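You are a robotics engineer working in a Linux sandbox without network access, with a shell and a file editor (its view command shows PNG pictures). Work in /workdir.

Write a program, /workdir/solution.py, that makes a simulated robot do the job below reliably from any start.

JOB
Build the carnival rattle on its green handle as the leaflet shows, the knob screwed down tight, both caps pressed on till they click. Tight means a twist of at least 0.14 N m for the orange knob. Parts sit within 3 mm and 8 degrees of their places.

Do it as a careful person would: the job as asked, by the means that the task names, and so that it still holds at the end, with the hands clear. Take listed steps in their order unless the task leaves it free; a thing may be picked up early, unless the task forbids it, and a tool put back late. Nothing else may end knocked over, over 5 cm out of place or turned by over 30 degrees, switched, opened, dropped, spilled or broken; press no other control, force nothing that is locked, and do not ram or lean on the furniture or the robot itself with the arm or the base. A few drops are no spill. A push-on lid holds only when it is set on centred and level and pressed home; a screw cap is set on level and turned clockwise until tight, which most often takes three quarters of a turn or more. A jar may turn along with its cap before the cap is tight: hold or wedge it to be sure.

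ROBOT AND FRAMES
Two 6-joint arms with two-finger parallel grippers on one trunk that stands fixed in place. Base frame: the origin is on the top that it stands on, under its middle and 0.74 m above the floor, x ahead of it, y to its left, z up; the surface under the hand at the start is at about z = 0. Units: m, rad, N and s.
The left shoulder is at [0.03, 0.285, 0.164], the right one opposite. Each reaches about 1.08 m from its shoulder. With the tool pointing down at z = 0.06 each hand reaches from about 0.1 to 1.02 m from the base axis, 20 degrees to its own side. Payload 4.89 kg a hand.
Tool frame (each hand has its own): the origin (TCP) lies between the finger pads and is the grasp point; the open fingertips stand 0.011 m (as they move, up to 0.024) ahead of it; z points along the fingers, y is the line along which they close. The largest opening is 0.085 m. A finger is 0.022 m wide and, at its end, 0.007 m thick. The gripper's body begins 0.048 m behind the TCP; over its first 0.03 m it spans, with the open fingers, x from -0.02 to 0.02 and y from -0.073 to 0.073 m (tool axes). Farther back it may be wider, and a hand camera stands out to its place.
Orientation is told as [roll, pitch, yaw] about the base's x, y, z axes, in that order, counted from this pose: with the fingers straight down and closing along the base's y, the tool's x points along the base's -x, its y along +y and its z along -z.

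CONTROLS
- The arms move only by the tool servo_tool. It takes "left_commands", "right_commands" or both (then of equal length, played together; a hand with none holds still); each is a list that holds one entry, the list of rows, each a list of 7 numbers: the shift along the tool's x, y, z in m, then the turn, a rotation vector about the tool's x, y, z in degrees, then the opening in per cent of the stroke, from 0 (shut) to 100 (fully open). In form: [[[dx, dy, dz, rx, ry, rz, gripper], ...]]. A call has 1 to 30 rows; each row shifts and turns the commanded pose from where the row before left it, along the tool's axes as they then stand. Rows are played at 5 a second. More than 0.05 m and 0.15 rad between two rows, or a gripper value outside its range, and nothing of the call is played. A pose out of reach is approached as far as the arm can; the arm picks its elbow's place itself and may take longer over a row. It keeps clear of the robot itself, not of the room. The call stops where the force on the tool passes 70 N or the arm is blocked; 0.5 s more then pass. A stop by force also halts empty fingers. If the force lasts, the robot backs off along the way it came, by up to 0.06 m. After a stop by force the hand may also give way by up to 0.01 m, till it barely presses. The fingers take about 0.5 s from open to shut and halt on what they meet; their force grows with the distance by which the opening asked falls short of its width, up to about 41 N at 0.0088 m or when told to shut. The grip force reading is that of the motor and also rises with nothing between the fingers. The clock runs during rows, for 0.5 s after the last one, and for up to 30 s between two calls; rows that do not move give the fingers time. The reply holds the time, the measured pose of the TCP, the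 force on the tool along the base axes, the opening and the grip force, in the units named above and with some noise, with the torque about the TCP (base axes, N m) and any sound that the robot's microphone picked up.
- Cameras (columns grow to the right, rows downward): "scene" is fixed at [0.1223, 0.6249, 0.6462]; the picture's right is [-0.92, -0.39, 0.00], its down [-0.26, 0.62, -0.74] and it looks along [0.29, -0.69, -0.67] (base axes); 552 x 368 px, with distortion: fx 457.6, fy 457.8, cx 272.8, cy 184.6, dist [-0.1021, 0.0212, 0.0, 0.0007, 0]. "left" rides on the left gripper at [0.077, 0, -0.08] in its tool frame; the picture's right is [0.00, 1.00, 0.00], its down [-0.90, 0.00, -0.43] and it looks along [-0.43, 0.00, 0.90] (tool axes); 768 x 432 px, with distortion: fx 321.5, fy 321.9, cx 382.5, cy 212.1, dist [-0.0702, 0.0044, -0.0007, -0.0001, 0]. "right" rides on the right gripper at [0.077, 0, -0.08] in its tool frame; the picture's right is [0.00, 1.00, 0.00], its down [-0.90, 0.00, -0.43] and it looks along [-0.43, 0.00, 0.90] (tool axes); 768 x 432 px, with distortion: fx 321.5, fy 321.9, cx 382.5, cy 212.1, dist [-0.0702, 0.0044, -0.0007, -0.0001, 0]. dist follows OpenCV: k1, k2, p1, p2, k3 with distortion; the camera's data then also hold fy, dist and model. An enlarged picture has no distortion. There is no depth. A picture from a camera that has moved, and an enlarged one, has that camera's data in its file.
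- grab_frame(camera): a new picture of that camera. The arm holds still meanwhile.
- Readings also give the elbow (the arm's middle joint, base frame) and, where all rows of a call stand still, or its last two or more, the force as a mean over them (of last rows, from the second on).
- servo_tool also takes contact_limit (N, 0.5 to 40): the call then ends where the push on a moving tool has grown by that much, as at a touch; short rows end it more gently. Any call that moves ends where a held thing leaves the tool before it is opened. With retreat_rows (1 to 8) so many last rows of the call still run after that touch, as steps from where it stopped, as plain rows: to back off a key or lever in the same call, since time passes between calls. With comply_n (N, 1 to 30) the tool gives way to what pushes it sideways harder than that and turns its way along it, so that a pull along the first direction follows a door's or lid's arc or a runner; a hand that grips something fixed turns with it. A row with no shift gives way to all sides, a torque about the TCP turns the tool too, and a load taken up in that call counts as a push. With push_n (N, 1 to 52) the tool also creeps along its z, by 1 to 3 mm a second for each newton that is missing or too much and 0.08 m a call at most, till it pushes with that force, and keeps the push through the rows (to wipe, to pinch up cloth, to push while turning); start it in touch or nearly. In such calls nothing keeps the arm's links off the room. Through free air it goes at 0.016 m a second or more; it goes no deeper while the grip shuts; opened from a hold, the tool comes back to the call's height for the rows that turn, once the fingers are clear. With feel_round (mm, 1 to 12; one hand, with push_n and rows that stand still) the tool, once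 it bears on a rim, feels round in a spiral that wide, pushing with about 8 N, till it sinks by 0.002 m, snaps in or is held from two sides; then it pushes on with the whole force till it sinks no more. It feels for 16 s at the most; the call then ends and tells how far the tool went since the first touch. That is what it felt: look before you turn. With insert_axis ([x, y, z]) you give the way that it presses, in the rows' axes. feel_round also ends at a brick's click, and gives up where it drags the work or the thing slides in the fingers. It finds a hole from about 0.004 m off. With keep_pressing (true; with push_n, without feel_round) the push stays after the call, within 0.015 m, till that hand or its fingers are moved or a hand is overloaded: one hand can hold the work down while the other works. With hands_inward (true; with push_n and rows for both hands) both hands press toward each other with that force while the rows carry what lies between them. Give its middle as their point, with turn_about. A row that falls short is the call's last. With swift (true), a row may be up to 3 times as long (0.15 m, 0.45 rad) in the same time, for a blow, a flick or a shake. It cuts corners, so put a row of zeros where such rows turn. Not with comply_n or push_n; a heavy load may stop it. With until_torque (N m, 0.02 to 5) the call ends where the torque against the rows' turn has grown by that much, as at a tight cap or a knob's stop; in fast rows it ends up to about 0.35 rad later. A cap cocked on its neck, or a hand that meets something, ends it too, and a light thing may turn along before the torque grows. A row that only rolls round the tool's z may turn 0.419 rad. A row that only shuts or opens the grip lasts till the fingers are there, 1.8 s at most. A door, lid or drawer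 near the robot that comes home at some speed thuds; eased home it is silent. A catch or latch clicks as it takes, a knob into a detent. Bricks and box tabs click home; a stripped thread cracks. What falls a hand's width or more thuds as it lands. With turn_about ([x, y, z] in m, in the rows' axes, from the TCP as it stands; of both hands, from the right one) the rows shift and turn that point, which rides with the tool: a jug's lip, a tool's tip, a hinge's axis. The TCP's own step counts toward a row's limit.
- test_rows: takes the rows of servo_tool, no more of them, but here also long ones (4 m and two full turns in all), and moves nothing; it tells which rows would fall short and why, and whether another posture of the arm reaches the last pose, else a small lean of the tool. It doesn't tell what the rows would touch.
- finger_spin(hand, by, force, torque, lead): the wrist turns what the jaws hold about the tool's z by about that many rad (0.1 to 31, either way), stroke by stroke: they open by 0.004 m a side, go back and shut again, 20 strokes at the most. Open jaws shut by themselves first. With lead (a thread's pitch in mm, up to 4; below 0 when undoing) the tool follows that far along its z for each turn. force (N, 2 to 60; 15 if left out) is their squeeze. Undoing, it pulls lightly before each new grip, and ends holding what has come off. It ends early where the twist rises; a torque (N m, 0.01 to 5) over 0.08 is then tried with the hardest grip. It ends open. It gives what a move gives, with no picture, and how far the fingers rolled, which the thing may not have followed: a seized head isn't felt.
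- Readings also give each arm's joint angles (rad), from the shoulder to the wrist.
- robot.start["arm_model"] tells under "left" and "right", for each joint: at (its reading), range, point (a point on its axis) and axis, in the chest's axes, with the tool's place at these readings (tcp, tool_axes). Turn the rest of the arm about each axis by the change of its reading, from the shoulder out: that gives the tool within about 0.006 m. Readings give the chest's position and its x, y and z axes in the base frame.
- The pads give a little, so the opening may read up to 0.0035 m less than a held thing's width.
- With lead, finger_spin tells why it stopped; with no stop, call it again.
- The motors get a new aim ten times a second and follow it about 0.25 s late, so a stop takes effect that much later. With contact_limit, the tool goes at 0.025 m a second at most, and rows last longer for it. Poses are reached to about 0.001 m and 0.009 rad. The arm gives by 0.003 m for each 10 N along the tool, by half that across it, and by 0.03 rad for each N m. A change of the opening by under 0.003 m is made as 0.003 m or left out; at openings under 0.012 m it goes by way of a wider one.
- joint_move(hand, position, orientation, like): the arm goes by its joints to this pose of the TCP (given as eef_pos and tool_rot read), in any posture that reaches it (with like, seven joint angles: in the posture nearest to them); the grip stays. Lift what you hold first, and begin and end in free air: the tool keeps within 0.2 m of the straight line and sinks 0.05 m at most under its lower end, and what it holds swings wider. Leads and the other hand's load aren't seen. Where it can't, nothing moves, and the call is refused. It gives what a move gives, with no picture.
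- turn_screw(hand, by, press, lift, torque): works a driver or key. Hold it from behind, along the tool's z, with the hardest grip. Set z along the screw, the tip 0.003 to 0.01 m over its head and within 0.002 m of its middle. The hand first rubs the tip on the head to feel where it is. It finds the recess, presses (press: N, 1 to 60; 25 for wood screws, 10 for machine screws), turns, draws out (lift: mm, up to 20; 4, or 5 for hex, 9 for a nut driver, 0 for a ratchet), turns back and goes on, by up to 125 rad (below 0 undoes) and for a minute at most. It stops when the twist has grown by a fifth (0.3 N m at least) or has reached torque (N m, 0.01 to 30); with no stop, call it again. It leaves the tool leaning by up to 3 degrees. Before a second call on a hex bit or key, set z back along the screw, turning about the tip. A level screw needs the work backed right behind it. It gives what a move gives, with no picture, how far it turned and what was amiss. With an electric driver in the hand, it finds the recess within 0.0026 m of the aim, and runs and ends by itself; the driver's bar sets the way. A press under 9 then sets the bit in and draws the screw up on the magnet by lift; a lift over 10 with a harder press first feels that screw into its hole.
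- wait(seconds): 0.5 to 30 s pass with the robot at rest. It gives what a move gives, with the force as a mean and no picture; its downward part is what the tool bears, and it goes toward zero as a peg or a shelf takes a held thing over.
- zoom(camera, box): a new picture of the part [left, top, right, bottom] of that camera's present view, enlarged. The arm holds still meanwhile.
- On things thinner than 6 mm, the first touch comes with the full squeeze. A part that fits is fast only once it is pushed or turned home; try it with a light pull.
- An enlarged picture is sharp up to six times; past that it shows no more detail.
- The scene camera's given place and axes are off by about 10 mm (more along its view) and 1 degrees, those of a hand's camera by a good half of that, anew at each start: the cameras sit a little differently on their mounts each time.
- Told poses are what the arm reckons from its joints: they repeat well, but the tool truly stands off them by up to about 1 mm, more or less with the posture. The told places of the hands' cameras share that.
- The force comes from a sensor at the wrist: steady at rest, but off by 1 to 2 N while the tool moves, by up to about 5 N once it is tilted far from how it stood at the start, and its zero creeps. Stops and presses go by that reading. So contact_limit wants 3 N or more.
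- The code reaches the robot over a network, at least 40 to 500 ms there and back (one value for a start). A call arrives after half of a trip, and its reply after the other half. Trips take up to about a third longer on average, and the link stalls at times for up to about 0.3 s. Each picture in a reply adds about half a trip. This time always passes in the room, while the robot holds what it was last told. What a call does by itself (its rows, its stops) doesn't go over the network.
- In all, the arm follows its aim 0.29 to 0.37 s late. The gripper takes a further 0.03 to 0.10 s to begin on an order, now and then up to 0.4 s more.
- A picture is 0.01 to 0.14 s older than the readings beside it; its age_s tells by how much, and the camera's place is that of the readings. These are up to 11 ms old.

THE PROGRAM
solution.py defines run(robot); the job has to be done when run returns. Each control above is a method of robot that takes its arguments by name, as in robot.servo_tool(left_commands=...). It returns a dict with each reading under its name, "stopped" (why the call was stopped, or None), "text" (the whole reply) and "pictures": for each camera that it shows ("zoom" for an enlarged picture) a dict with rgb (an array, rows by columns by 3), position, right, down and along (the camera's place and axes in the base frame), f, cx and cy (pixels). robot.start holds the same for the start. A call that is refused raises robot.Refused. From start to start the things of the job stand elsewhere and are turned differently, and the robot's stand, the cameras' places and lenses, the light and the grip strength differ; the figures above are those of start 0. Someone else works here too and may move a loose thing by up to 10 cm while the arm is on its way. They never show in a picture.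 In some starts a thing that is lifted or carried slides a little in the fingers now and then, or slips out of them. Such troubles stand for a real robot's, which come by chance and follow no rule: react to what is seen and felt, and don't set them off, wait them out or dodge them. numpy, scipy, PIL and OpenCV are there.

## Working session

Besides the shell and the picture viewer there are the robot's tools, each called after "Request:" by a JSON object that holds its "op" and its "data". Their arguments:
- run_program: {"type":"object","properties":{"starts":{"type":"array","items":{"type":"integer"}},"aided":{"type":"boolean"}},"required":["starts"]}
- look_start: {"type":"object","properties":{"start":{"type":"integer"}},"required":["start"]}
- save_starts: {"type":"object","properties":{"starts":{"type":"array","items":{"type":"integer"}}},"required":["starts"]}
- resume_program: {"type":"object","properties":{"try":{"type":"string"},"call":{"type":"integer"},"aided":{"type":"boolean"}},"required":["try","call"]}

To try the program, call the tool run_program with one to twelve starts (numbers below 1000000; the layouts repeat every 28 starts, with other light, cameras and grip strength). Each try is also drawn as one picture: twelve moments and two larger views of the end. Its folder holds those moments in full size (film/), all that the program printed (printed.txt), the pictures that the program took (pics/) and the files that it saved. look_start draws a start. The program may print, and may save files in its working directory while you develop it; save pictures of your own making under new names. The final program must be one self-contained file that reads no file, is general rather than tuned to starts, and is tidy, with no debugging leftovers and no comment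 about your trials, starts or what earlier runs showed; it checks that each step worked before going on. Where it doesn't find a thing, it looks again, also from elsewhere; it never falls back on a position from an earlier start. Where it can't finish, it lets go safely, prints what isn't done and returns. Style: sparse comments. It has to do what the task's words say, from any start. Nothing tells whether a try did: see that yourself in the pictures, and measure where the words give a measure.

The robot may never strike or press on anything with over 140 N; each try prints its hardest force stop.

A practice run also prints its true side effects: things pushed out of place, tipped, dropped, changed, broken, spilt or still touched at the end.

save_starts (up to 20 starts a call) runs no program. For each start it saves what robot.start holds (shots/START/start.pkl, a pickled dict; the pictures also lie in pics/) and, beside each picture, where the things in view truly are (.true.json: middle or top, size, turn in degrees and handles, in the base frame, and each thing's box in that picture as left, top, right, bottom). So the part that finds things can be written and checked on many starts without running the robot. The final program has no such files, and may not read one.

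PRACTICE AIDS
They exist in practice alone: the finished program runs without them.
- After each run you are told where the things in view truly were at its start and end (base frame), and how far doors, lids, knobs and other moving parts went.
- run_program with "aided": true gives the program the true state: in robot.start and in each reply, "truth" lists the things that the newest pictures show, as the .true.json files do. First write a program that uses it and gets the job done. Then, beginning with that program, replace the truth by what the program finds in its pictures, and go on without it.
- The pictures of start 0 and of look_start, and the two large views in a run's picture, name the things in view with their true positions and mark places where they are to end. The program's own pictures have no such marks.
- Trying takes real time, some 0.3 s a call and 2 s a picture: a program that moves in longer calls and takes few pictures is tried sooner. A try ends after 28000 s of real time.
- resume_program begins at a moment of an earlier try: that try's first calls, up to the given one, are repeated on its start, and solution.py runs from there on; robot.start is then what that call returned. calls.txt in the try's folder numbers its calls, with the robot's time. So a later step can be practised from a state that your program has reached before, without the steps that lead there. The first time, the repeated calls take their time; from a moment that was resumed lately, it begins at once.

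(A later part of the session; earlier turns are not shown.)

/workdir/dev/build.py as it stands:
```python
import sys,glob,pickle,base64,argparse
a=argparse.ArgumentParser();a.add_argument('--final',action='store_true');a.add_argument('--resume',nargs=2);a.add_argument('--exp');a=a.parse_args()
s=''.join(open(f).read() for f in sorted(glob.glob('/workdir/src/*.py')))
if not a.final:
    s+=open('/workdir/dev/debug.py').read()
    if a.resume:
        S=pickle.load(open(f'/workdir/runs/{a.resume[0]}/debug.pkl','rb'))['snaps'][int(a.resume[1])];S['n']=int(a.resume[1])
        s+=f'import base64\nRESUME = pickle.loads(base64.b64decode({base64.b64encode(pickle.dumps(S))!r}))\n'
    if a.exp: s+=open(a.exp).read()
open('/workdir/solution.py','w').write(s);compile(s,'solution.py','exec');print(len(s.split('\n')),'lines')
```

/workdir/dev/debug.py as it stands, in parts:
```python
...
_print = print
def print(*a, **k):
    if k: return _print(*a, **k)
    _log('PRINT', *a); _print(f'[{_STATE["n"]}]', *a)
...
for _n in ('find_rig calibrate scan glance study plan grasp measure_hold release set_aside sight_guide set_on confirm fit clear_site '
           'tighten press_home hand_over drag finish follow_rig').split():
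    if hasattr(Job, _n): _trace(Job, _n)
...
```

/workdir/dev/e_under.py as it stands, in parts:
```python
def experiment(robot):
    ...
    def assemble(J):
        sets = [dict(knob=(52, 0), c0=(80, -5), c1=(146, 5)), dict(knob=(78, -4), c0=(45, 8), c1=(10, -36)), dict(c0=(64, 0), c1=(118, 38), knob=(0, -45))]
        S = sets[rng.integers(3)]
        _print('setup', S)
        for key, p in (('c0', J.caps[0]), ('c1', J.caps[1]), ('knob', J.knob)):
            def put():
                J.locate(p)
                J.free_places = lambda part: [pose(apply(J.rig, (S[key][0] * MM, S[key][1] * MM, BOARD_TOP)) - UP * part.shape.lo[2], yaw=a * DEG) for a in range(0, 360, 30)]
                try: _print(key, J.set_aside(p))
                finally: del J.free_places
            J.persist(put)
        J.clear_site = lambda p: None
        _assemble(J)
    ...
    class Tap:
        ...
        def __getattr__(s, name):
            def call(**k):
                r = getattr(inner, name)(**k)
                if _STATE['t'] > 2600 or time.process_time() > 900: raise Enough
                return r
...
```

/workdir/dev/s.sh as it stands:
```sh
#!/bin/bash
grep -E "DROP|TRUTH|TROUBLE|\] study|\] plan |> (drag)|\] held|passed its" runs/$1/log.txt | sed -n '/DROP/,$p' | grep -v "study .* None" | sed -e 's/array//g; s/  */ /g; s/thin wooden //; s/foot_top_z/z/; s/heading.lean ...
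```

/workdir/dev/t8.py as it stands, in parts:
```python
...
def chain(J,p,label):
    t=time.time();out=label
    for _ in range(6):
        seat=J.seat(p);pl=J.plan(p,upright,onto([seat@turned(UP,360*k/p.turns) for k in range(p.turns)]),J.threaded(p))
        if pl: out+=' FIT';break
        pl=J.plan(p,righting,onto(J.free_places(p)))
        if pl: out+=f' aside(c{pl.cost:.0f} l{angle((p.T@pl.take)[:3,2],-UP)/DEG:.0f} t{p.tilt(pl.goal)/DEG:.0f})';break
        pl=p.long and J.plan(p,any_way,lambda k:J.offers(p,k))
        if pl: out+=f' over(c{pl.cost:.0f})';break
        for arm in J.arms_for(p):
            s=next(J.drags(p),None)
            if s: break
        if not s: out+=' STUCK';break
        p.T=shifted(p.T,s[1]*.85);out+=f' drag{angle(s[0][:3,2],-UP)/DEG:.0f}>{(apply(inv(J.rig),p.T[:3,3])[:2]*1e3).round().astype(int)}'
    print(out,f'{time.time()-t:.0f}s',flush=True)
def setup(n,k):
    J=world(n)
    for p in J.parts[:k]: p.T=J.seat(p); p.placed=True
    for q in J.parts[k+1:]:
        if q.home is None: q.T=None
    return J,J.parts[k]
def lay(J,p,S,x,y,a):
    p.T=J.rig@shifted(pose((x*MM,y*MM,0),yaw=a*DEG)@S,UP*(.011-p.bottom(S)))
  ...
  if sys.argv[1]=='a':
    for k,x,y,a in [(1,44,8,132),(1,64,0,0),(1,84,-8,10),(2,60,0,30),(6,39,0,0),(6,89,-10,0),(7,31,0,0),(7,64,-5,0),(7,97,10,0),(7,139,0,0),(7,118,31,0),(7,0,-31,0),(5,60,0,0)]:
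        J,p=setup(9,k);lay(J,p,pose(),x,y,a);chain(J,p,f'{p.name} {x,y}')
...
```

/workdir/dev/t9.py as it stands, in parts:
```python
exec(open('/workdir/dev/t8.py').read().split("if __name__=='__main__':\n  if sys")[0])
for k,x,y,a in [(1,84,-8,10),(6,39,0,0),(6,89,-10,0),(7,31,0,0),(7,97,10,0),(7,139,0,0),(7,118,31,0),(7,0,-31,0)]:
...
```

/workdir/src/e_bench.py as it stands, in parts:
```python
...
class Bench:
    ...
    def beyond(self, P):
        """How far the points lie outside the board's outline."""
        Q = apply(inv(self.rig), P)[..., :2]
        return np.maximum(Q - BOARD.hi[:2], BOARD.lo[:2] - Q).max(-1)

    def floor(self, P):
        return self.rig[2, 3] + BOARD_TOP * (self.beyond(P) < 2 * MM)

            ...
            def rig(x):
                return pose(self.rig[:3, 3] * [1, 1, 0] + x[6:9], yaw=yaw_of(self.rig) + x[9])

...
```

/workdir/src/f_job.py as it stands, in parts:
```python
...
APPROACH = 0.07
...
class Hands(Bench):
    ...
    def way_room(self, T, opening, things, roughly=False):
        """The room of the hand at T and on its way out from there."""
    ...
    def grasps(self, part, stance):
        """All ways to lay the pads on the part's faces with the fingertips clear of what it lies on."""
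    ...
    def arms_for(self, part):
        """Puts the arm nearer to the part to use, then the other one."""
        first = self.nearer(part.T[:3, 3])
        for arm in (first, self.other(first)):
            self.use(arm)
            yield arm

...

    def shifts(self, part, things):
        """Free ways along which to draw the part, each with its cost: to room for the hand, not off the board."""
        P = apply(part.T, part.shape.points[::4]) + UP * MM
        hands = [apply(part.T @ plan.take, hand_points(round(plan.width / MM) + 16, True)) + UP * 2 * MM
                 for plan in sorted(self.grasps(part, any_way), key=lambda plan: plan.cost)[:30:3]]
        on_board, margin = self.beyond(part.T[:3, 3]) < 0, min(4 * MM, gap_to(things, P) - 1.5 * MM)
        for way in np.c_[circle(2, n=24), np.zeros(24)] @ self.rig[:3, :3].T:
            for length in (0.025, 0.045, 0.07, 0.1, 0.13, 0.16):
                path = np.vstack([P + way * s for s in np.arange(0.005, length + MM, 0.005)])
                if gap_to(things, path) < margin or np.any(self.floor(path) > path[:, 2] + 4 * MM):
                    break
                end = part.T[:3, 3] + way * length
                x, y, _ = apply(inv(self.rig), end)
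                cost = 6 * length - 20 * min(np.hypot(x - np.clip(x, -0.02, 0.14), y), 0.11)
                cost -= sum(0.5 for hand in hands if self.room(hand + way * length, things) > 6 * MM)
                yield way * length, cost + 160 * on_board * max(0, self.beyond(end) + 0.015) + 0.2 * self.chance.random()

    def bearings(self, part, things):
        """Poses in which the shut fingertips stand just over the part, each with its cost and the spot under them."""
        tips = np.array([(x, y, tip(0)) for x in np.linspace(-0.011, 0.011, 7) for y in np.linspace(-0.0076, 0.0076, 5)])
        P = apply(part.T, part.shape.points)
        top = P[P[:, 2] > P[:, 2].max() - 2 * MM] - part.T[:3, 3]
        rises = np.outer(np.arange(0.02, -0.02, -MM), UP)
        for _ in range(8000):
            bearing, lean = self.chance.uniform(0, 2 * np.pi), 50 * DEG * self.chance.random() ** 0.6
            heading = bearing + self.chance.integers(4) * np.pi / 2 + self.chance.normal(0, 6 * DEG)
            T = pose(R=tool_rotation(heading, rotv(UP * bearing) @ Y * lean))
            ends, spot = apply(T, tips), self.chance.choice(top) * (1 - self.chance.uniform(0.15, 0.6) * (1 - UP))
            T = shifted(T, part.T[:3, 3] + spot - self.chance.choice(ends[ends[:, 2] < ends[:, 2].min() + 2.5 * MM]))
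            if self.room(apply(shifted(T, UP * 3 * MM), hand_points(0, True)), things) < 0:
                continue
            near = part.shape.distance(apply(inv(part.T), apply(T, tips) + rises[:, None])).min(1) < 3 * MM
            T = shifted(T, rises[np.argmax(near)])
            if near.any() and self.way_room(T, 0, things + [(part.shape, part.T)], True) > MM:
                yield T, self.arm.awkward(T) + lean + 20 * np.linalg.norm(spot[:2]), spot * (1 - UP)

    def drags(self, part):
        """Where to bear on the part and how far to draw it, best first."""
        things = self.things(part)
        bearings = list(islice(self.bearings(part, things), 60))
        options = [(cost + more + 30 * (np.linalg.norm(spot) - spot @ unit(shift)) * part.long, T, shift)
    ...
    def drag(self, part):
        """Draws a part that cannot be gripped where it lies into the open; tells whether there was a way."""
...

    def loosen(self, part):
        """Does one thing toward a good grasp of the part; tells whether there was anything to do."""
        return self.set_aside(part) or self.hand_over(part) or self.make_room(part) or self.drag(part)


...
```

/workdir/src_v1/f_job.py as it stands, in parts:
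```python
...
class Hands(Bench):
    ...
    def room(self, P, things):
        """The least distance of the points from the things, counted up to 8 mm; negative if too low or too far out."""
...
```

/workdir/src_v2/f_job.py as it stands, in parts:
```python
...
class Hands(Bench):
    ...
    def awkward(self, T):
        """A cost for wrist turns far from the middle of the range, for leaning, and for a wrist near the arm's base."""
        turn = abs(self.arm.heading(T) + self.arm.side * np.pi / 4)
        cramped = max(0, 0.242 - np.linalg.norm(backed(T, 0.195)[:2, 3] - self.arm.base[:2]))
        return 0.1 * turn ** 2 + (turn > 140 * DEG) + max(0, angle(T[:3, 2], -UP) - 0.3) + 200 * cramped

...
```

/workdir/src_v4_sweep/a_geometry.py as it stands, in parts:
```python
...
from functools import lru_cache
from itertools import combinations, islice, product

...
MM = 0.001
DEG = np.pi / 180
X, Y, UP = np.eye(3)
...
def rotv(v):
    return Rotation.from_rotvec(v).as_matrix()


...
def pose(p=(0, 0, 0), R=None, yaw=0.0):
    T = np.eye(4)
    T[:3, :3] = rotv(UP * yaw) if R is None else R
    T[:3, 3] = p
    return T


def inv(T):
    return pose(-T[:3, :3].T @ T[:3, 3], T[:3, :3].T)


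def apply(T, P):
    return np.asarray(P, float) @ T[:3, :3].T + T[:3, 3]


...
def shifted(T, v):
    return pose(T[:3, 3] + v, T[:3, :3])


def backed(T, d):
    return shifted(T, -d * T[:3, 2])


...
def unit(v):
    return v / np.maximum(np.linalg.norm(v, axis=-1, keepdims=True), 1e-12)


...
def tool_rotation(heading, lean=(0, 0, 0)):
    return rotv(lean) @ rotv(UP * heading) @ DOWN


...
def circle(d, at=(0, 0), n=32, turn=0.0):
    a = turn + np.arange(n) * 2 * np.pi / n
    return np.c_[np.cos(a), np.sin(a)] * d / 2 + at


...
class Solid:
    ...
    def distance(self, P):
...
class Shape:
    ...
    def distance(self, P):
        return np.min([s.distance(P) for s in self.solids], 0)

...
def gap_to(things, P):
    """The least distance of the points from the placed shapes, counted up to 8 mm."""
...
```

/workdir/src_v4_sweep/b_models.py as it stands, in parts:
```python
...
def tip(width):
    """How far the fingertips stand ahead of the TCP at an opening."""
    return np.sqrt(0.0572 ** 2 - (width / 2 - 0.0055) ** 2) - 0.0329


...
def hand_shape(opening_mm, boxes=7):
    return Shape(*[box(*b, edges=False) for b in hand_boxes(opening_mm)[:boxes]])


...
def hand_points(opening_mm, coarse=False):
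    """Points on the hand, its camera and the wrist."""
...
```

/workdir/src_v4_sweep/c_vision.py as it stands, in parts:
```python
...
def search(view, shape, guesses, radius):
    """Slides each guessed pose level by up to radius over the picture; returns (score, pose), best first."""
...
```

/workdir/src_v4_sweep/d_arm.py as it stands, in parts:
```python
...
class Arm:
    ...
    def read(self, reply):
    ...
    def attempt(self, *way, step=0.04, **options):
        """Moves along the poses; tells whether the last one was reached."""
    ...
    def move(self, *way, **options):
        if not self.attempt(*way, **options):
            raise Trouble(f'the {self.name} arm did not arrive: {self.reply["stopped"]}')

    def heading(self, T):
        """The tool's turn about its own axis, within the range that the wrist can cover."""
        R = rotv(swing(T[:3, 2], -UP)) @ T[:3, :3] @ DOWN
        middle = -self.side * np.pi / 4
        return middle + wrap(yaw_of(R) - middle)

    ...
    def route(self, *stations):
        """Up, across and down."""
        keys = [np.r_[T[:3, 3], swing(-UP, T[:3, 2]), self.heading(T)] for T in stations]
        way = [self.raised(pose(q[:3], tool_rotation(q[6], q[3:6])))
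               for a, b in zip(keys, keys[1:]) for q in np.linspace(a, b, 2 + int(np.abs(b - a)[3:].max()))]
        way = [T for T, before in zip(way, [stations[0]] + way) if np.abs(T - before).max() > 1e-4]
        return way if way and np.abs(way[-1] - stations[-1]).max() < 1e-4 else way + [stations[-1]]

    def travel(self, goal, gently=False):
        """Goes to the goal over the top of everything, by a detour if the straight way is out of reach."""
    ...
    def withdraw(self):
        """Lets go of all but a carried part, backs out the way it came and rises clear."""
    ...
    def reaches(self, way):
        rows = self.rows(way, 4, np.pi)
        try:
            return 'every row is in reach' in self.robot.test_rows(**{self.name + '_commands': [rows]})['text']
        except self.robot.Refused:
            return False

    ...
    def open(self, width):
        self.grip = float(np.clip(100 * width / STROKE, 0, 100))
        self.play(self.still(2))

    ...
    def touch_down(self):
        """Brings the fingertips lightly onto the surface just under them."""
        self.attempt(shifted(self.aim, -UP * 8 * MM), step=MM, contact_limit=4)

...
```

```bash
cd /workdir && python3 - <<'EOF'
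s=open('src/f_job.py').read()
a=s.index('    def shifts(self');b=s.index('    def loosen(self')
new='''    def shifts(self, part, things):
        """Free ways along which to slide the part, each with its cost: to room for the hand, not off the board."""
        P = apply(part.T, part.shape.points[::4]) + UP * MM
        hands = [apply(part.T @ plan.take, hand_points(round(plan.width / MM) + 16, True)) + UP * 2 * MM
                 for plan in sorted(self.grasps(part, any_way), key=lambda plan: plan.cost)[:30:3]]
        on_board, margin = self.beyond(part.T[:3, 3]) < 0, min(4 * MM, gap_to(things, P) - 1.5 * MM)
        for way in np.c_[circle(2, n=24), np.zeros(24)] @ self.rig[:3, :3].T:
            for length in (0.012, 0.02, 0.03, 0.045, 0.07, 0.1, 0.14):
                path = np.vstack([P + way * s for s in np.arange(0.004, length + MM, 0.004)])
                if gap_to(things, path) < margin or np.any(self.floor(path) > path[:, 2] + 4 * MM):
                    break
                end = part.T[:3, 3] + way * length
                x, y, _ = apply(inv(self.rig), end)
                cost = 12 * length - 40 * min(np.hypot(x - np.clip(x, -0.02, 0.14), y), 0.11)
                cost -= sum(0.7 for hand in hands if self.room(hand + way * length, things) > 6 * MM)
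                yield way * length, cost + 250 * on_board * max(0, self.beyond(end) + 0.015)

    def strokes(self, part):
        """Ways to slide the part with the shut fingertips, best first: start, shift, and whether they bear on it."""
        things, P, middle = self.things(part), apply(part.T, part.shape.points[::3]), part.T[:3, 3]
        shifts, options = list(self.shifts(part, things)), []
        for k in range(150 * min(len(shifts), 80)):
            (shift, cost), on_top, off = shifts[k % len(shifts)], self.chance.random() < 0.25, self.chance.uniform(-1, 1)
            lean = (30 if on_top else 50) * DEG * self.chance.random() ** 0.6
            R = tool_rotation(np.arctan2(shift[1], shift[0]) + self.chance.integers(4) * np.pi / 2,
                              rotv(UP * self.chance.integers(16) * np.pi / 8) @ Y * lean)
            options.append((cost + lean + 1.5 * on_top + abs(off) + self.arm.awkward(pose(middle, R)), R, shift, on_top, off))
        tips = np.array([(x, y, tip(0)) for x in np.linspace(-0.011, 0.011, 7) for y in np.linspace(-0.0076, 0.0076, 5)])
        steps = np.arange(0, part.radius + 0.03, 2 * MM)
        for _, R, shift, on_top, off in sorted(options, key=lambda option: option[0]):
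            way, ends = unit(shift), tips @ R.T
            across, back = np.cross(UP, way), UP if on_top else -way
            spot = middle + across * off * max(9 * MM, 0.35 * np.ptp(P @ across))
            ends = ends[ends[:, 2] < ends[:, 2].min() + (2.5 * MM if on_top else 0.6 * np.ptp(P[:, 2]))]
            T = pose(np.r_[spot[:2] - ends[:, :2].mean(0), self.floor(spot) + 2 * MM - ends[:, 2].min()], R)
            near = hand_shape(0, 4).distance(apply(inv(T), P - np.outer(steps, back)[:, None])).min(1) < 2.5 * MM
            T, shift = shifted(T, back * steps[near].max(initial=0) + back * 2 * MM), shift + way * 3 * MM * (not on_top)
            stations = [shifted(T, shift * k - UP * 2 * MM * on_top) for k in (1, 0, 0.5, 0.25, 0.75)]
            if (near.any() and all(self.way_room(S, 0, things, roughly) > 0.8 * MM for roughly in (True, False) for S in stations)
                    and self.way_room(T, 0, [(part.shape, part.T)]) > MM):
                yield T, shift, on_top

    def slide(self, part):
        """Pushes or draws a part that cannot be gripped where it lies into the open; tells whether there was a way."""
        for arm in [] if self.arm.part or part.T[2, 3] > 0.06 else self.arms_for(part):
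            for T, shift, on_top in islice(self.strokes(part), 25):
                if arm.reaches(arm.route(arm.aim, backed(T, APPROACH)) + [T, shifted(T, shift)]):
                    arm.grip = 0.0
                    arm.travel(backed(T, APPROACH), gently=True)
                    arm.exit = arm.aim[:3, 3]
                    arm.move(shifted(T, UP * MM), step=5 * MM, contact_limit=6)
                    arm.touch_down()
                    for _ in range(2):
                        start = shifted(arm.T, UP * (-1.3 if on_top else 0.6) * MM)
                        arm.attempt(start)
                        if arm.attempt(pose(np.r_[(T[:3, 3] + shift)[:2], start[2, 3]], T[:3, :3]), step=4 * MM, contact_limit=4):
                            break
                    part.fell, part.T = shifted(part.T, (arm.T - T)[:3, 3] * (1 - UP)), None
                    arm.attempt(shifted(arm.T, UP * 2 * MM - unit(shift) * 3 * MM))
                    arm.exit = backed(arm.aim, APPROACH)[:3, 3]
                    arm.withdraw()
                    return True
        return False

'''
s=s[:a]+new+s[b:]
s=s.replace("or self.drag(part)","or self.slide(part)")
open('src/f_job.py','w').write(s)
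s=open('dev/t8.py').read()
s=s.replace("J.drags(p)","J.strokes(p)").replace("f' drag{","f' {\"drag\" if s[2] else \"push\"}{")
open('dev/t8.py','w').write(s)
EOF
sed -i 's/hand_over drag finish/hand_over slide finish/' dev/debug.py; sed -i 's/(drag)/(slide)/' dev/s.sh
(python3 dev/t8.py a > /tmp/a.txt 2>&1 & python3 dev/t8.py b > /tmp/b.txt 2>&1; wait; cat /tmp/a.txt /tmp/b.txt)
```

```text
Still running in the background as job /tmp/bash_jobs.1000/060d98a1bbab (pid 10854).
```

```bash
cat /tmp/a.txt /tmp/b.txt
```

```text
cog (44, 8) push44>[44 28] FIT 55s
cog (64, 0) aside(c5 l45 t7) 17s
cog (84, -8) push29>[84 20] push44>[84 33] FIT 96s
block (60, 0) push47>[60 41] FIT 26s
knob (39, 0) push45>[39 13] push31>[44 -6] push31>[47  6] push31>[47 -7] push48>[47 21] push28>[51  9] 283s
knob (89, -10) push45>[86  2] STUCK 157s
tongue (78.4, 23.3, 81) push48>[69 40] push43>[62 51] push34>[ 46 111] over(c3) 30s
tongue (84, 40, 23) drag25>[103  73] over(c3) 7s
tongue (75.5, 36, 0) push26>[197  36] over(c3) 10s
tongue (104, 38, 8) drag28>[89 95] over(c5) 6s
tongue (100, -35.5, 0) drag20>[182 -57] over(c3) 10s
tongue edge drag19>[40 92] aside(c4 l45 t0) 42s
blue off push15>[ 67 -96] push8>[ 80 -96] push6>[ 92 -96] push4>[ 80 -96] push7>[ 99 -96] push4>[112 -96] 50s
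checked push25>[182 -48] over(c5) 11s
```

```bash
cd /workdir && kill -- -$(cat /tmp/bash_jobs.1000/060d98a1bbab/pid); python3 - <<'EOF'
import re,numpy as np
from scipy.spatial.transform import Rotation as Ro
for run,H in (('030_start29',(288,135)),('030_start30',(288,35))):
    L=open(f'runs/{run}/log.txt').read().split('\n');last=None;pend=None
    for i,l in enumerate(L):
        m=re.search(r'\] (study|glance) (knob|second cap) \(array\(\[(.*?)\]',l)
        if m:
            p=np.array(eval('['+m[3]+']'))
            if pend and pend[0]==m[2]: print(run[-2:],pend[1],'moved',(p-pos[m[2]])[:2].round());pend=None
            pos=dict(globals().get('pos',{}));pos[m[2]]=p
        if "'contact_limit': 12" in l:
            g=lambda s,k:np.array(re.search(k+r' \[(.*?)\]',s)[1].split(),float)
            R=Ro.from_euler('xyz',g(l,' r'),degrees=True).as_matrix()@np.diag([-1,1,-1]);a=g(L[i-1],' p');b=g(l,' p')
            name=[x for x in L[:i] if '> drag:' in x][-1].split(':')[1]
            e=np.array([(x,y,24) for x in(-11,0,11) for y in(-7.6,0,7.6)])@R.T+a;e=e[e[:,2]<e[:,2].min()+1.5].mean(0)
            rel=np.array([H[1]-e[1],e[0]-H[0]])-pos.get(name,np.array([52,0,0]))[:2] if 'pos' in globals() else 0
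            pend=(name,f"{l[:5]} {name[:4]} up-in-tool {R[2].round(2)} edge {np.round(rel)} go {np.array([a[1]-b[1],b[0]-a[0]]).round()} dF {(g(L[i-1],' F')-g(L[i+2],' F'))[2]:.1f}")
EOF
```

```text
29 [269  knob up-in-tool [-0.66 -0.   -0.75] edge [  9. -68.] go [ 11. -44.] dF 3.6 moved [ 15. -58.]
29 [292  knob up-in-tool [ 0.65 -0.01 -0.76] edge [-3. 10.] go [-0. 45.] dF 3.3 moved [ 1. -1.]
29 [315  knob up-in-tool [ 0.61  0.01 -0.79] edge [-9.  8.] go [-18.  67.] dF 4.2 moved [ 0. -2.]
29 [338  knob up-in-tool [ 0.61 -0.04 -0.79] edge [-8.  9.] go [ 1. 70.] dF 3.9 moved [ 0. -3.]
29 [361  knob up-in-tool [-0.62  0.01 -0.78] edge [ 5. -9.] go [-12. -42.] dF 3.5 moved [0. 0.]
29 [402  knob up-in-tool [-0.61 -0.01 -0.79] edge [ 4. -9.] go [ -0. -45.] dF 3.5 moved [-0. -0.]
29 [425  knob up-in-tool [ 0.63 -0.05 -0.77] edge [ 0. 11.] go [34. 62.] dF 3.7 moved [-0. -0.]
29 [448  knob up-in-tool [-0.6  -0.01 -0.8 ] edge [ -1. -11.] go [-11. -43.] dF 3.1 moved [4. 1.]
29 [480  knob up-in-tool [-0.71  0.01 -0.7 ] edge [ 0. -5.] go [ -0. -45.] dF 2.2 moved [0. 0.]
29 [503  knob up-in-tool [ 0.62  0.   -0.78] edge [-3.  9.] go [ 0. 69.] dF 3.9 moved [-2. -2.]
29 [544  knob up-in-tool [-0.66  0.06 -0.75] edge [ 5. -4.] go [  1. -45.] dF 3.4 moved [0. 2.]
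29 [567  knob up-in-tool [-0.64  0.05 -0.77] edge [ 1. -8.] go [-12. -44.] dF 3.5 moved [1. 0.]
29 [590  knob up-in-tool [ 0.61 -0.02 -0.79] edge [-1.  9.] go [-1. 70.] dF 3.9 moved [ 1. -3.]
29 [613  knob up-in-tool [-0.61  0.1  -0.79] edge [ -7. -11.] go [ -0. -46.] dF 3.9 moved [2. 3.]
29 [636  knob up-in-tool [ 0.64  0.01 -0.76] edge [-0.  9.] go [ 0. 46.] dF 4.2 moved [3. 5.]
29 [677  knob up-in-tool [ 0.7  -0.08 -0.71] edge [8. 3.] go [-0. 25.] dF 0.6 moved [-1. -8.]
29 [712  knob up-in-tool [-0.69 -0.01 -0.72] edge [-4. -4.] go [ -0. -45.] dF 3.4 moved [2. 4.]
29 [735  knob up-in-tool [ 0.65 -0.1  -0.75] edge [-18.   3.] go [-0. 45.] dF 3.6 moved [0. 1.]
30 [280  knob up-in-tool [ 0.63 -0.01 -0.78] edge [-64. -40.] go [34. 60.] dF 4.1 moved [-62. -55.]
30 [319  knob up-in-tool [-0.63 -0.01 -0.78] edge [ 2. -7.] go [-12. -44.] dF 3.8 moved [0. 1.]
30 [340  knob up-in-tool [-0.61 -0.06 -0.79] edge [13. -8.] go [  1. -44.] dF 1.9 moved [-1.  1.]
30 [361  knob up-in-tool [-0.63  0.01 -0.78] edge [ 7. -5.] go [  1. -46.] dF 3.6 moved [-0.  0.]
30 [400  knob up-in-tool [-0.69  0.03 -0.72] edge [ 6. -7.] go [-11. -44.] dF 5.3 moved [-4.  6.]
30 [421  knob up-in-tool [ 0.69  0.01 -0.72] edge [-2. -2.] go [32. 33.] dF 3.8 moved [15. 12.]
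30 [555  seco up-in-tool [ 0.68 -0.12 -0.73] edge [-13.   1.] go [-22.  38.] dF 1.5 moved [0. 1.]
30 [606  seco up-in-tool [-0.74 -0.15 -0.66] edge [-8. -0.] go [  1. -44.] dF 2.7 moved [0. 1.]
30 [661  seco up-in-tool [-0.7  -0.15 -0.69] edge [-8. -1.] go [ 13. -43.] dF 6.5 moved [-0. -1.]
30 [700  seco up-in-tool [-0.68 -0.1  -0.72] edge [-12.  -1.] go [  0. -45.] dF 2.0 moved [1. 0.]
30 [736  seco up-in-tool [-0.69 -0.09 -0.72] edge [-12.   4.] go [  1. -44.] dF 0.4 moved [1. 0.]
30 [788  seco up-in-tool [-0.75 -0.14 -0.64] edge [-11.   8.] go [  0. -45.] dF 3.8 moved [  1. -46.]
```

```bash
cd /workdir && python3 - <<'EOF'
s=open('src/f_job.py').read()
a=s.index('        on_board, margin = self.beyond');b=s.index('            lean = (30 if on_top')
new='''        on_board, margin = self.beyond(part.T[:3, 3]) < 0, min(4 * MM, gap_to(things, P) - 1.5 * MM)

        def cost(shift):
            end = part.T[:3, 3] + shift
            x, y, _ = apply(inv(self.rig), end)
            return (12 * np.linalg.norm(shift) - 40 * min(np.hypot(x - np.clip(x, -0.02, 0.14), y), 0.11)
                    - sum(0.7 for hand in hands if self.room(hand + shift, things) > 6 * MM)
                    + 250 * on_board * max(0, self.beyond(end) + 0.015))

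        found, now = [], cost(0 * X)
        for way in np.c_[circle(2, n=24), np.zeros(24)] @ self.rig[:3, :3].T:
            for length in (0.012, 0.02, 0.03, 0.045, 0.07, 0.1, 0.14):
                path = np.vstack([P + way * s for s in np.arange(0.004, length + MM, 0.004)])
                if gap_to(things, path) < margin or np.any(self.floor(path) > path[:, 2] + 4 * MM):
                    break
                found.append((way * length, cost(way * length)))
        return [option for option in found if option[1] < now - 0.2] or found

    def strokes(self, part):
        """Ways to slide the part with the shut fingertips, best first: start, shift, and whether they bear on it."""
        things, P, middle = self.things(part), apply(part.T, part.shape.points[::3]), part.T[:3, 3]
        shifts, options = self.shifts(part, things), []
        for shift, cost in islice(cycle(shifts), 6000):
            on_top, off = self.chance.random() < 0.25, self.chance.uniform(-1, 1)
'''
s=s[:a]+new+s[b:]
open('src/f_job.py','w').write(s)
EOF
sed -i 's/from itertools import combinations, islice/from itertools import combinations, cycle, islice/' src/a_geometry.py
(timeout 560 python3 dev/t8.py a > /tmp/a.txt 2>&1 & timeout 560 python3 dev/t8.py b > /tmp/b.txt 2>&1; wait; cat /tmp/a.txt /tmp/b.txt)
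```

```text
cog (44, 8) push43>[44 28] FIT 47s
cog (64, 0) aside(c5 l45 t7) 13s
cog (84, -8) push39>[ 84 -21] aside(c6 l33 t0) 129s
block (60, 0) push29>[65 19] push39>[65 32] FIT 83s
knob (39, 0) push35>[39 13] STUCK 164s
knob (89, -10) STUCK 88s
tongue (78.4, 23.3, 81) push49>[69 40] push43>[69 53] push30>[ 38 107] over(c3) 29s
tongue (84, 40, 23) drag17>[94 77] over(c3) 7s
tongue (75.5, 36, 0) drag27>[91 93] push13>[ 97 105] over(c3) 11s
tongue (104, 38, 8) drag25>[89 95] over(c5) 6s
tongue (100, -35.5, 0) push46>[222 -36] over(c3) 8s
tongue edge push29>[40 94] aside(c4 l45 t0) 55s
blue off drag6>[  42 -108] FIT 96s
checked push19>[182 -48] over(c5) 17s
```

```bash
cd /workdir && pgrep -af python | head; cat > dev/t9.py <<'EOF'
exec(open('/workdir/dev/t8.py').read().split("if __name__=='__main__':\n  if sys")[0])
import cProfile,pstats
J,p=setup(9,6);lay(J,p,pose(),89,-10,0);J.arm=J.right
pr=cProfile.Profile();pr.enable();s=next(J.strokes(p),None);pr.disable();print(s is not None)
pstats.Stats(pr).sort_stats('cumtime').print_stats(9)
EOF
timeout 300 python3 dev/t9.py | tail -16 | cut -c1-130
```

```text
   Ordered by: cumulative time
   List reduced from 162 to 9 due to restriction <9>

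   ncalls  tottime  percall  cumtime  percall filename:lineno(function)
        1    0.001    0.001   31.108   31.108 {built-in method builtins.next}
        1    1.238    1.238   31.107   31.107 /workdir/src/f_job.py:342(strokes)
    60531    0.235    0.000   17.918    0.000 /workdir/src/a_geometry.py:211(distance)
   129525    5.453    0.000   16.986    0.000 /workdir/src/a_geometry.py:140(distance)
     9945    0.568    0.000   13.283    0.001 /workdir/src/e_bench.py:93(room)
    12475    0.034    0.000   12.550    0.001 /workdir/src/f_job.py:363(<genexpr>)
     6000    0.008    0.000   12.548    0.002 {built-in method builtins.all}
     6475    0.104    0.000   12.516    0.002 /workdir/src/f_job.py:64(way_room)
   630644   10.968    0.000   10.968    0.000 {method 'reduce' of 'numpy.ufunc' objects}
```

```bash
cd /workdir && python3 - <<'EOF'
import sys
sys.path.insert(0,'dev'); from sub import sub
sub('src/f_job.py',
("lean = (30 if on_top else 50) * DEG * self.chance.random() ** 0.6","lean = 50 * DEG * self.chance.random() ** 0.5"),
("self.chance.random() < 0.25, self","self.chance.random() < 0.35, self"),
("""            options.append((cost + lean + 1.5 * on_top + abs(off) + self.arm.awkward(pose(middle, R)), R, shift, on_top, off))
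""","""            cost += lean + abs(off) + on_top * (1 + 3 * (lean > 30 * DEG)) + self.arm.awkward(pose(middle, R))
            options.append((cost, R, shift, on_top, off))
"""),
("            spot = middle + across * off * max(9 * MM, 0.35 * np.ptp(P @ across))\n",
 "            spot = middle + across * off * max(9 * MM, 0.35 * np.ptp(P @ across)) + way * 0.2 * np.ptp(P @ way)\n"),
("part.shape.points[::3]), part.T[:3, 3]\n        shifts","part.shape.points[::5]), part.T[:3, 3]\n        shifts"),
("steps = np.arange(0, part.radius + 0.03, 2 * MM)","steps = np.arange(0, 1.4 * part.radius + 0.03, 2 * MM)"))
s=open('dev/t8.py').read()
s=s.replace("[(1,44,8,132),(1,64,0,0),(1,84,-8,10),(2,60,0,30),(6,39,0,0),(6,89,-10,0),(7,31,0,0),(7,64,-5,0),(7,97,10,0),(7,139,0,0),(7,118,31,0),(7,0,-31,0),(5,60,0,0)]","eval(sys.argv[2])")
open('dev/t8.py','w').write(s)
EOF
(timeout 560 python3 dev/t8.py a "[(6,52,0,0),(6,39,0,0),(6,89,-10,0),(5,60,0,0)]" > /tmp/a.txt 2>&1 & timeout 560 python3 dev/t8.py a "[(7,64,-5,0),(7,81,-4,0),(7,139,0,0),(7,118,31,0),(7,0,-31,0),(7,40,8,0)]" > /tmp/b.txt 2>&1; wait; cat /tmp/a.txt /tmp/b.txt)
```

```text
knob (52, 0) push36>[55 12] push43>[59 25] FIT 119s
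knob (39, 0) push38>[39 13] drag34>[39 51] FIT 117s
knob (89, -10) drag45>[ 79 -47] FIT 82s
washer (60, 0) push47>[57 12] drag35>[41 70] FIT 93s
first cap (64, -5) drag39>[ 64 -43] FIT 105s
first cap (81, -4) drag50>[ 74 -29] FIT 95s
first cap (139, 0) push46>[139 122] FIT 53s
first cap (118, 31) push35>[206  31] FIT 125s
first cap (0, -31) push50>[-122  -31] FIT 48s
```

```bash
cd /workdir && python3 - <<'EOF'
import sys
sys.path.insert(0,'dev'); from sub import sub
s=open('dev/e_under.py').read()
a=s.index("        sets = [");b=s.index("        _print('setup'")
s=s[:a]+"        S = dict(knob=(56, 0), c0=(141, 3), c1=(10, -33)) if J.rig[1, 3] > 0.1 else dict(c0=(66, -4), c1=(118, 33), knob=(0, -41))\n"+s[b:]
s=s.replace("> 2600 or","> 1900 or")
open('dev/e_under.py','w').write(s)
EOF
python3 dev/build.py --exp dev/e_under.py
```

```text
1888 lines
```

Request:
{"op": "run_program", "data": {"starts": [29,30], "aided": true}}

```text
start 29: the program ran to its end; ended at 1862 s after 559 calls; force stops 0; side effects: none; picture: runs/031_start29/film.png
truly, at the start (base frame, m): blue side plate middle [0.418, 0.272, 0.04], turned -90.0 degrees; yellow cog middle [0.352, 0.177, 0.023], turned -134.0 degrees; purple slotted block middle [0.306, 0.312, 0.023], turned 103.0 degrees; thin wooden tongue middle [0.418, 0.08, 0.026], turned -90.0 degrees; red checked side plate middle [0.418, -0.108, 0.022], turned -90.0 degrees; white washer middle [0.348, -0.055, 0.021], turned -90.0 degrees; orange knob middle [0.35, 0.097, 0.02], turned -142.0 degrees; pink cap middle [0.312, -0.014, 0.017], turned 174.0 degrees; pink cap middle [0.344, -0.017, 0.017], turned -61.0 degrees; rattle leaflet middle [0.604, 0.121, 0.133], turned -93.0 degrees; rattle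 work board middle [0.343, 0.08, 0.05], turned -90.0 degrees; rattle handle middle [0.288, 0.135, 0.082], turned -90.0 degrees
truly, at the end (base frame, m): blue side plate middle [0.289, 0.077, 0.117], turned -90.0 degrees; purple slotted block middle [0.289, 0.016, 0.114], turned -90.0 degrees; red checked side plate middle [0.288, 0.076, 0.129], turned -90.0 degrees; white washer middle [0.288, 0.135, 0.134], turned -136.0 degrees; orange knob middle [0.278, 0.084, 0.02], turned -22.0 degrees; pink cap middle [0.255, 0.125, 0.017], turned 84.0 degrees; pink cap middle [0.344, -0.017, 0.017], turned -61.0 degrees; red tape gun middle [0.187, -0.686, 0.029], turned 10.0 degrees; carton leaflet middle [0.527, -0.97, 0.133], turned -90.0 degrees; folded teal t-shirt middle [0.313, -0.455, 0.031], turned -89.0 degrees; brown carton left top flap middle [0.278, -0.86, 0.008], turned to 0.0 degrees (shut 90.0, open 0.0); folded teal t-shirt middle [0.323, -0.451, 0.01], turned -91.0 degrees
truly, parts that move: brown carton left top flap turns from 90 (shut) to 0 (open) degrees: 0 at the start, 0 to 0 on the way, 0 at the end
setup {'knob': (56, 0), 'c0': (141, 3), 'c1': (10, -33)}
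c0 False
c1 True
knob True
[517] Trying again: there is no way to take the knob
[559] end 1839 s, cpu 918

start 30: the program ran to its end; ended at 1146 s after 470 calls; force stops 0; side effects: none; picture: runs/031_start30/film.png
truly, at the start (base frame, m): blue side plate middle [0.418, 0.172, 0.04], turned -90.0 degrees; yellow cog middle [0.288, 0.174, 0.023], turned -131.0 degrees; purple slotted block middle [0.479, -0.04, 0.019], turned -89.0 degrees; thin wooden tongue middle [0.418, -0.02, 0.026], turned -90.0 degrees; red checked side plate middle [0.418, -0.208, 0.022], turned -90.0 degrees; white washer middle [0.348, -0.155, 0.021], turned -90.0 degrees; orange knob middle [0.339, -0.083, 0.02], turned 52.0 degrees; pink cap middle [0.35, 0.056, 0.017], turned 155.0 degrees; rattle leaflet middle [0.617, 0.07, 0.133], turned -93.0 degrees; rattle handle middle [0.288, 0.035, 0.082], turned -90.0 degrees; teal painting t-shirt middle [0.57, -0.514, 0.036], its own corners (two of the hem, then the upper outer ends) [[0.649, -0.509, 0.005], [0.577, -0.518, 0.005], [0.521, -0.416, 0.005], [0.625, -0.591, 0.005]], the middle of its top edge [0.486, -0.491, 0.009], 20% lying open; shirt basket middle [0.573, -0.505, 0.045], turned 90.0 degrees; rattle work board middle [0.343, -0.02, 0.05], turned -90.0 degrees; folded teal t-shirt middle [0.313, -0.555, 0.031], turned -89.0 degrees
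truly, at the end (base frame, m): blue side plate middle [0.289, -0.024, 0.117], turned -90.0 degrees; purple slotted block middle [0.289, -0.084, 0.114], turned -90.0 degrees; red checked side plate middle [0.288, -0.023, 0.129], turned -89.0 degrees; orange knob middle [0.288, 0.035, 0.147], turned -57.0 degrees; pink cap middle [0.278, -0.086, 0.139], turned -87.0 degrees; pink cap middle [0.299, -0.085, 0.139], turned 43.0 degrees; folded teal t-shirt middle [0.313, -0.555, 0.031], turned -89.0 degrees; folded teal t-shirt middle [0.323, -0.551, 0.01], turned -91.0 degrees; teal painting t-shirt middle [0.57, -0.514, 0.036], its own corners (two of the hem, then the upper outer ends) [[0.649, -0.509, 0.005], [0.577, -0.518, 0.005], [0.521, -0.416, 0.005], [0.625, -0.591, 0.005]], the middle of its top edge [0.486, -0.491, 0.009], 20% lying open; red tape gun middle [0.187, -0.786, 0.029], turned 10.0 degrees; shirt basket middle [0.573, -0.505, 0.045], turned 90.0 degrees
setup {'c0': (66, -4), 'c1': (118, 33), 'knob': (0, -41)}
c0 True
c1 False
knob False
[470] end 1146 s, cpu 262
```

```bash
cd /workdir; cat > dev/u.sh <<'EOF'
#!/bin/bash
# run from-pattern
grep -E "TROUBLE|\] study|\] plan |> (slide|fit)" runs/$1/log.txt | sed -n "/$2/,\$p" | sed -e 's/array//g; s/  */ /g; s/heading.lean//; s/), (.*)), /) /' | cut -c1-${3:-90} | awk '{k=$0; sub(/^\[[^]]*\]/,"",k); if (k!=p) print; p=k}'
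EOF
chmod +x dev/u.sh; dev/u.sh 031_start29 fit:knob; echo; dev/u.sh 031_start30 "fit:first"
```

```text
[240 515s] > fit:knob
[246 567s] >> slide:knob
[267 626s] study knob None
[285 672s] study knob (([55.3 , -5.2 , 20.05]), ([ -0. , 0.3, 117.8]), 0)
[290 728s] >> slide:knob
[308 783s] study knob None
[312 793s] study knob (([ 54.79, -15.08, 20.02]), ([ 0.1, -0.1, 118.3]), 0)
[317 848s] >> slide:knob
[339 919s] study knob None
[343 931s] study knob (([ 54.34, -10.49, 20.03]), ([ 0.1, -0. , 111.8]), 0)
[348 990s] >> slide:knob
[369 1061s] study knob None
[387 1108s] study knob (([54.92, -9.62, 20.03]), ([ -0.1, 0.2, 109. ]), 0)
[392 1166s] >> slide:knob
[413 1236s] study knob None
[431 1281s] study knob (([56.81, -6.37, 20.03]), ([ -0.1, 0.2, 102.4]), 0)
[436 1337s] >> slide:knob
[454 1396s] study knob None
[458 1407s] study knob (([ 53.66, -14.52, 20.02]), ([ 0.1, -0.1, 101.6]), 0)
[463 1464s] >> slide:knob
[481 1523s] study knob None
[499 1574s] study knob (([ 55.04, -11.52, 20.05]), ([-0.2, 0.2, 95.2]), 0)
[504 1633s] >> slide:knob
[517 1694s] TROUBLE there is no way to take the knob
[517 1694s] > fit:knob
[524 1703s] study knob None
[543 1750s] study knob (([51.67, -9.55, 20.03]), ([-0.1, 0.1, 97.5]), 0)
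[547 1759s] study second cap None
[557 1826s] >> slide:knob

[260 638s] > fit:first cap
[262 674s] >> slide:first cap
[279 739s] study first cap None
[283 750s] study first cap (([ 65.16, -16.21, 17.55]), ([89.9, 5.7, 5.7]), 90)
[315 767s] >> slide:first cap
[332 821s] study first cap None
[383 945s] study first cap (([ 65.12, -15.3 , 17.55]), ([90. , -0.2, -0.2]), 90)
[385 953s] plan right cost 5.31  [(0, 45), (60, 38)] tilt 7 bite 3.9 open 10
[411 1012s] study first cap (([-113.16, -6.56, 17. ]), ([ 0. , 0. , 89.7]), 0)
[413 1019s] plan left cost 0.49  [(-45, 0), (-29, 0)] tilt 0 bite 7.0 open 10
[435 1064s] study first cap (([120.13, 10.98, 139.51]), ([-0.3, -0.5, 1.1]), 1)
[440 1077s] > fit:second cap
[441 1077s] plan left cost 1.57  [(-120, 6), (1, 6)] tilt 0 bite 6.3 open 10
[464 1128s] study second cap (([120.38, -9.65, 140.09]), ([-0.2, -0.3, -1.4]), 0)
```

```bash
cd /workdir && rm -rf src_v5 && cp -r src src_v5 && python3 dev/build.py && (python3 -m pyflakes solution.py 2>&1 | head -5); awk 'length>125' src/*.py | wc -l
```

```text
1858 lines
python3.13: No module named pyflakes
5
```

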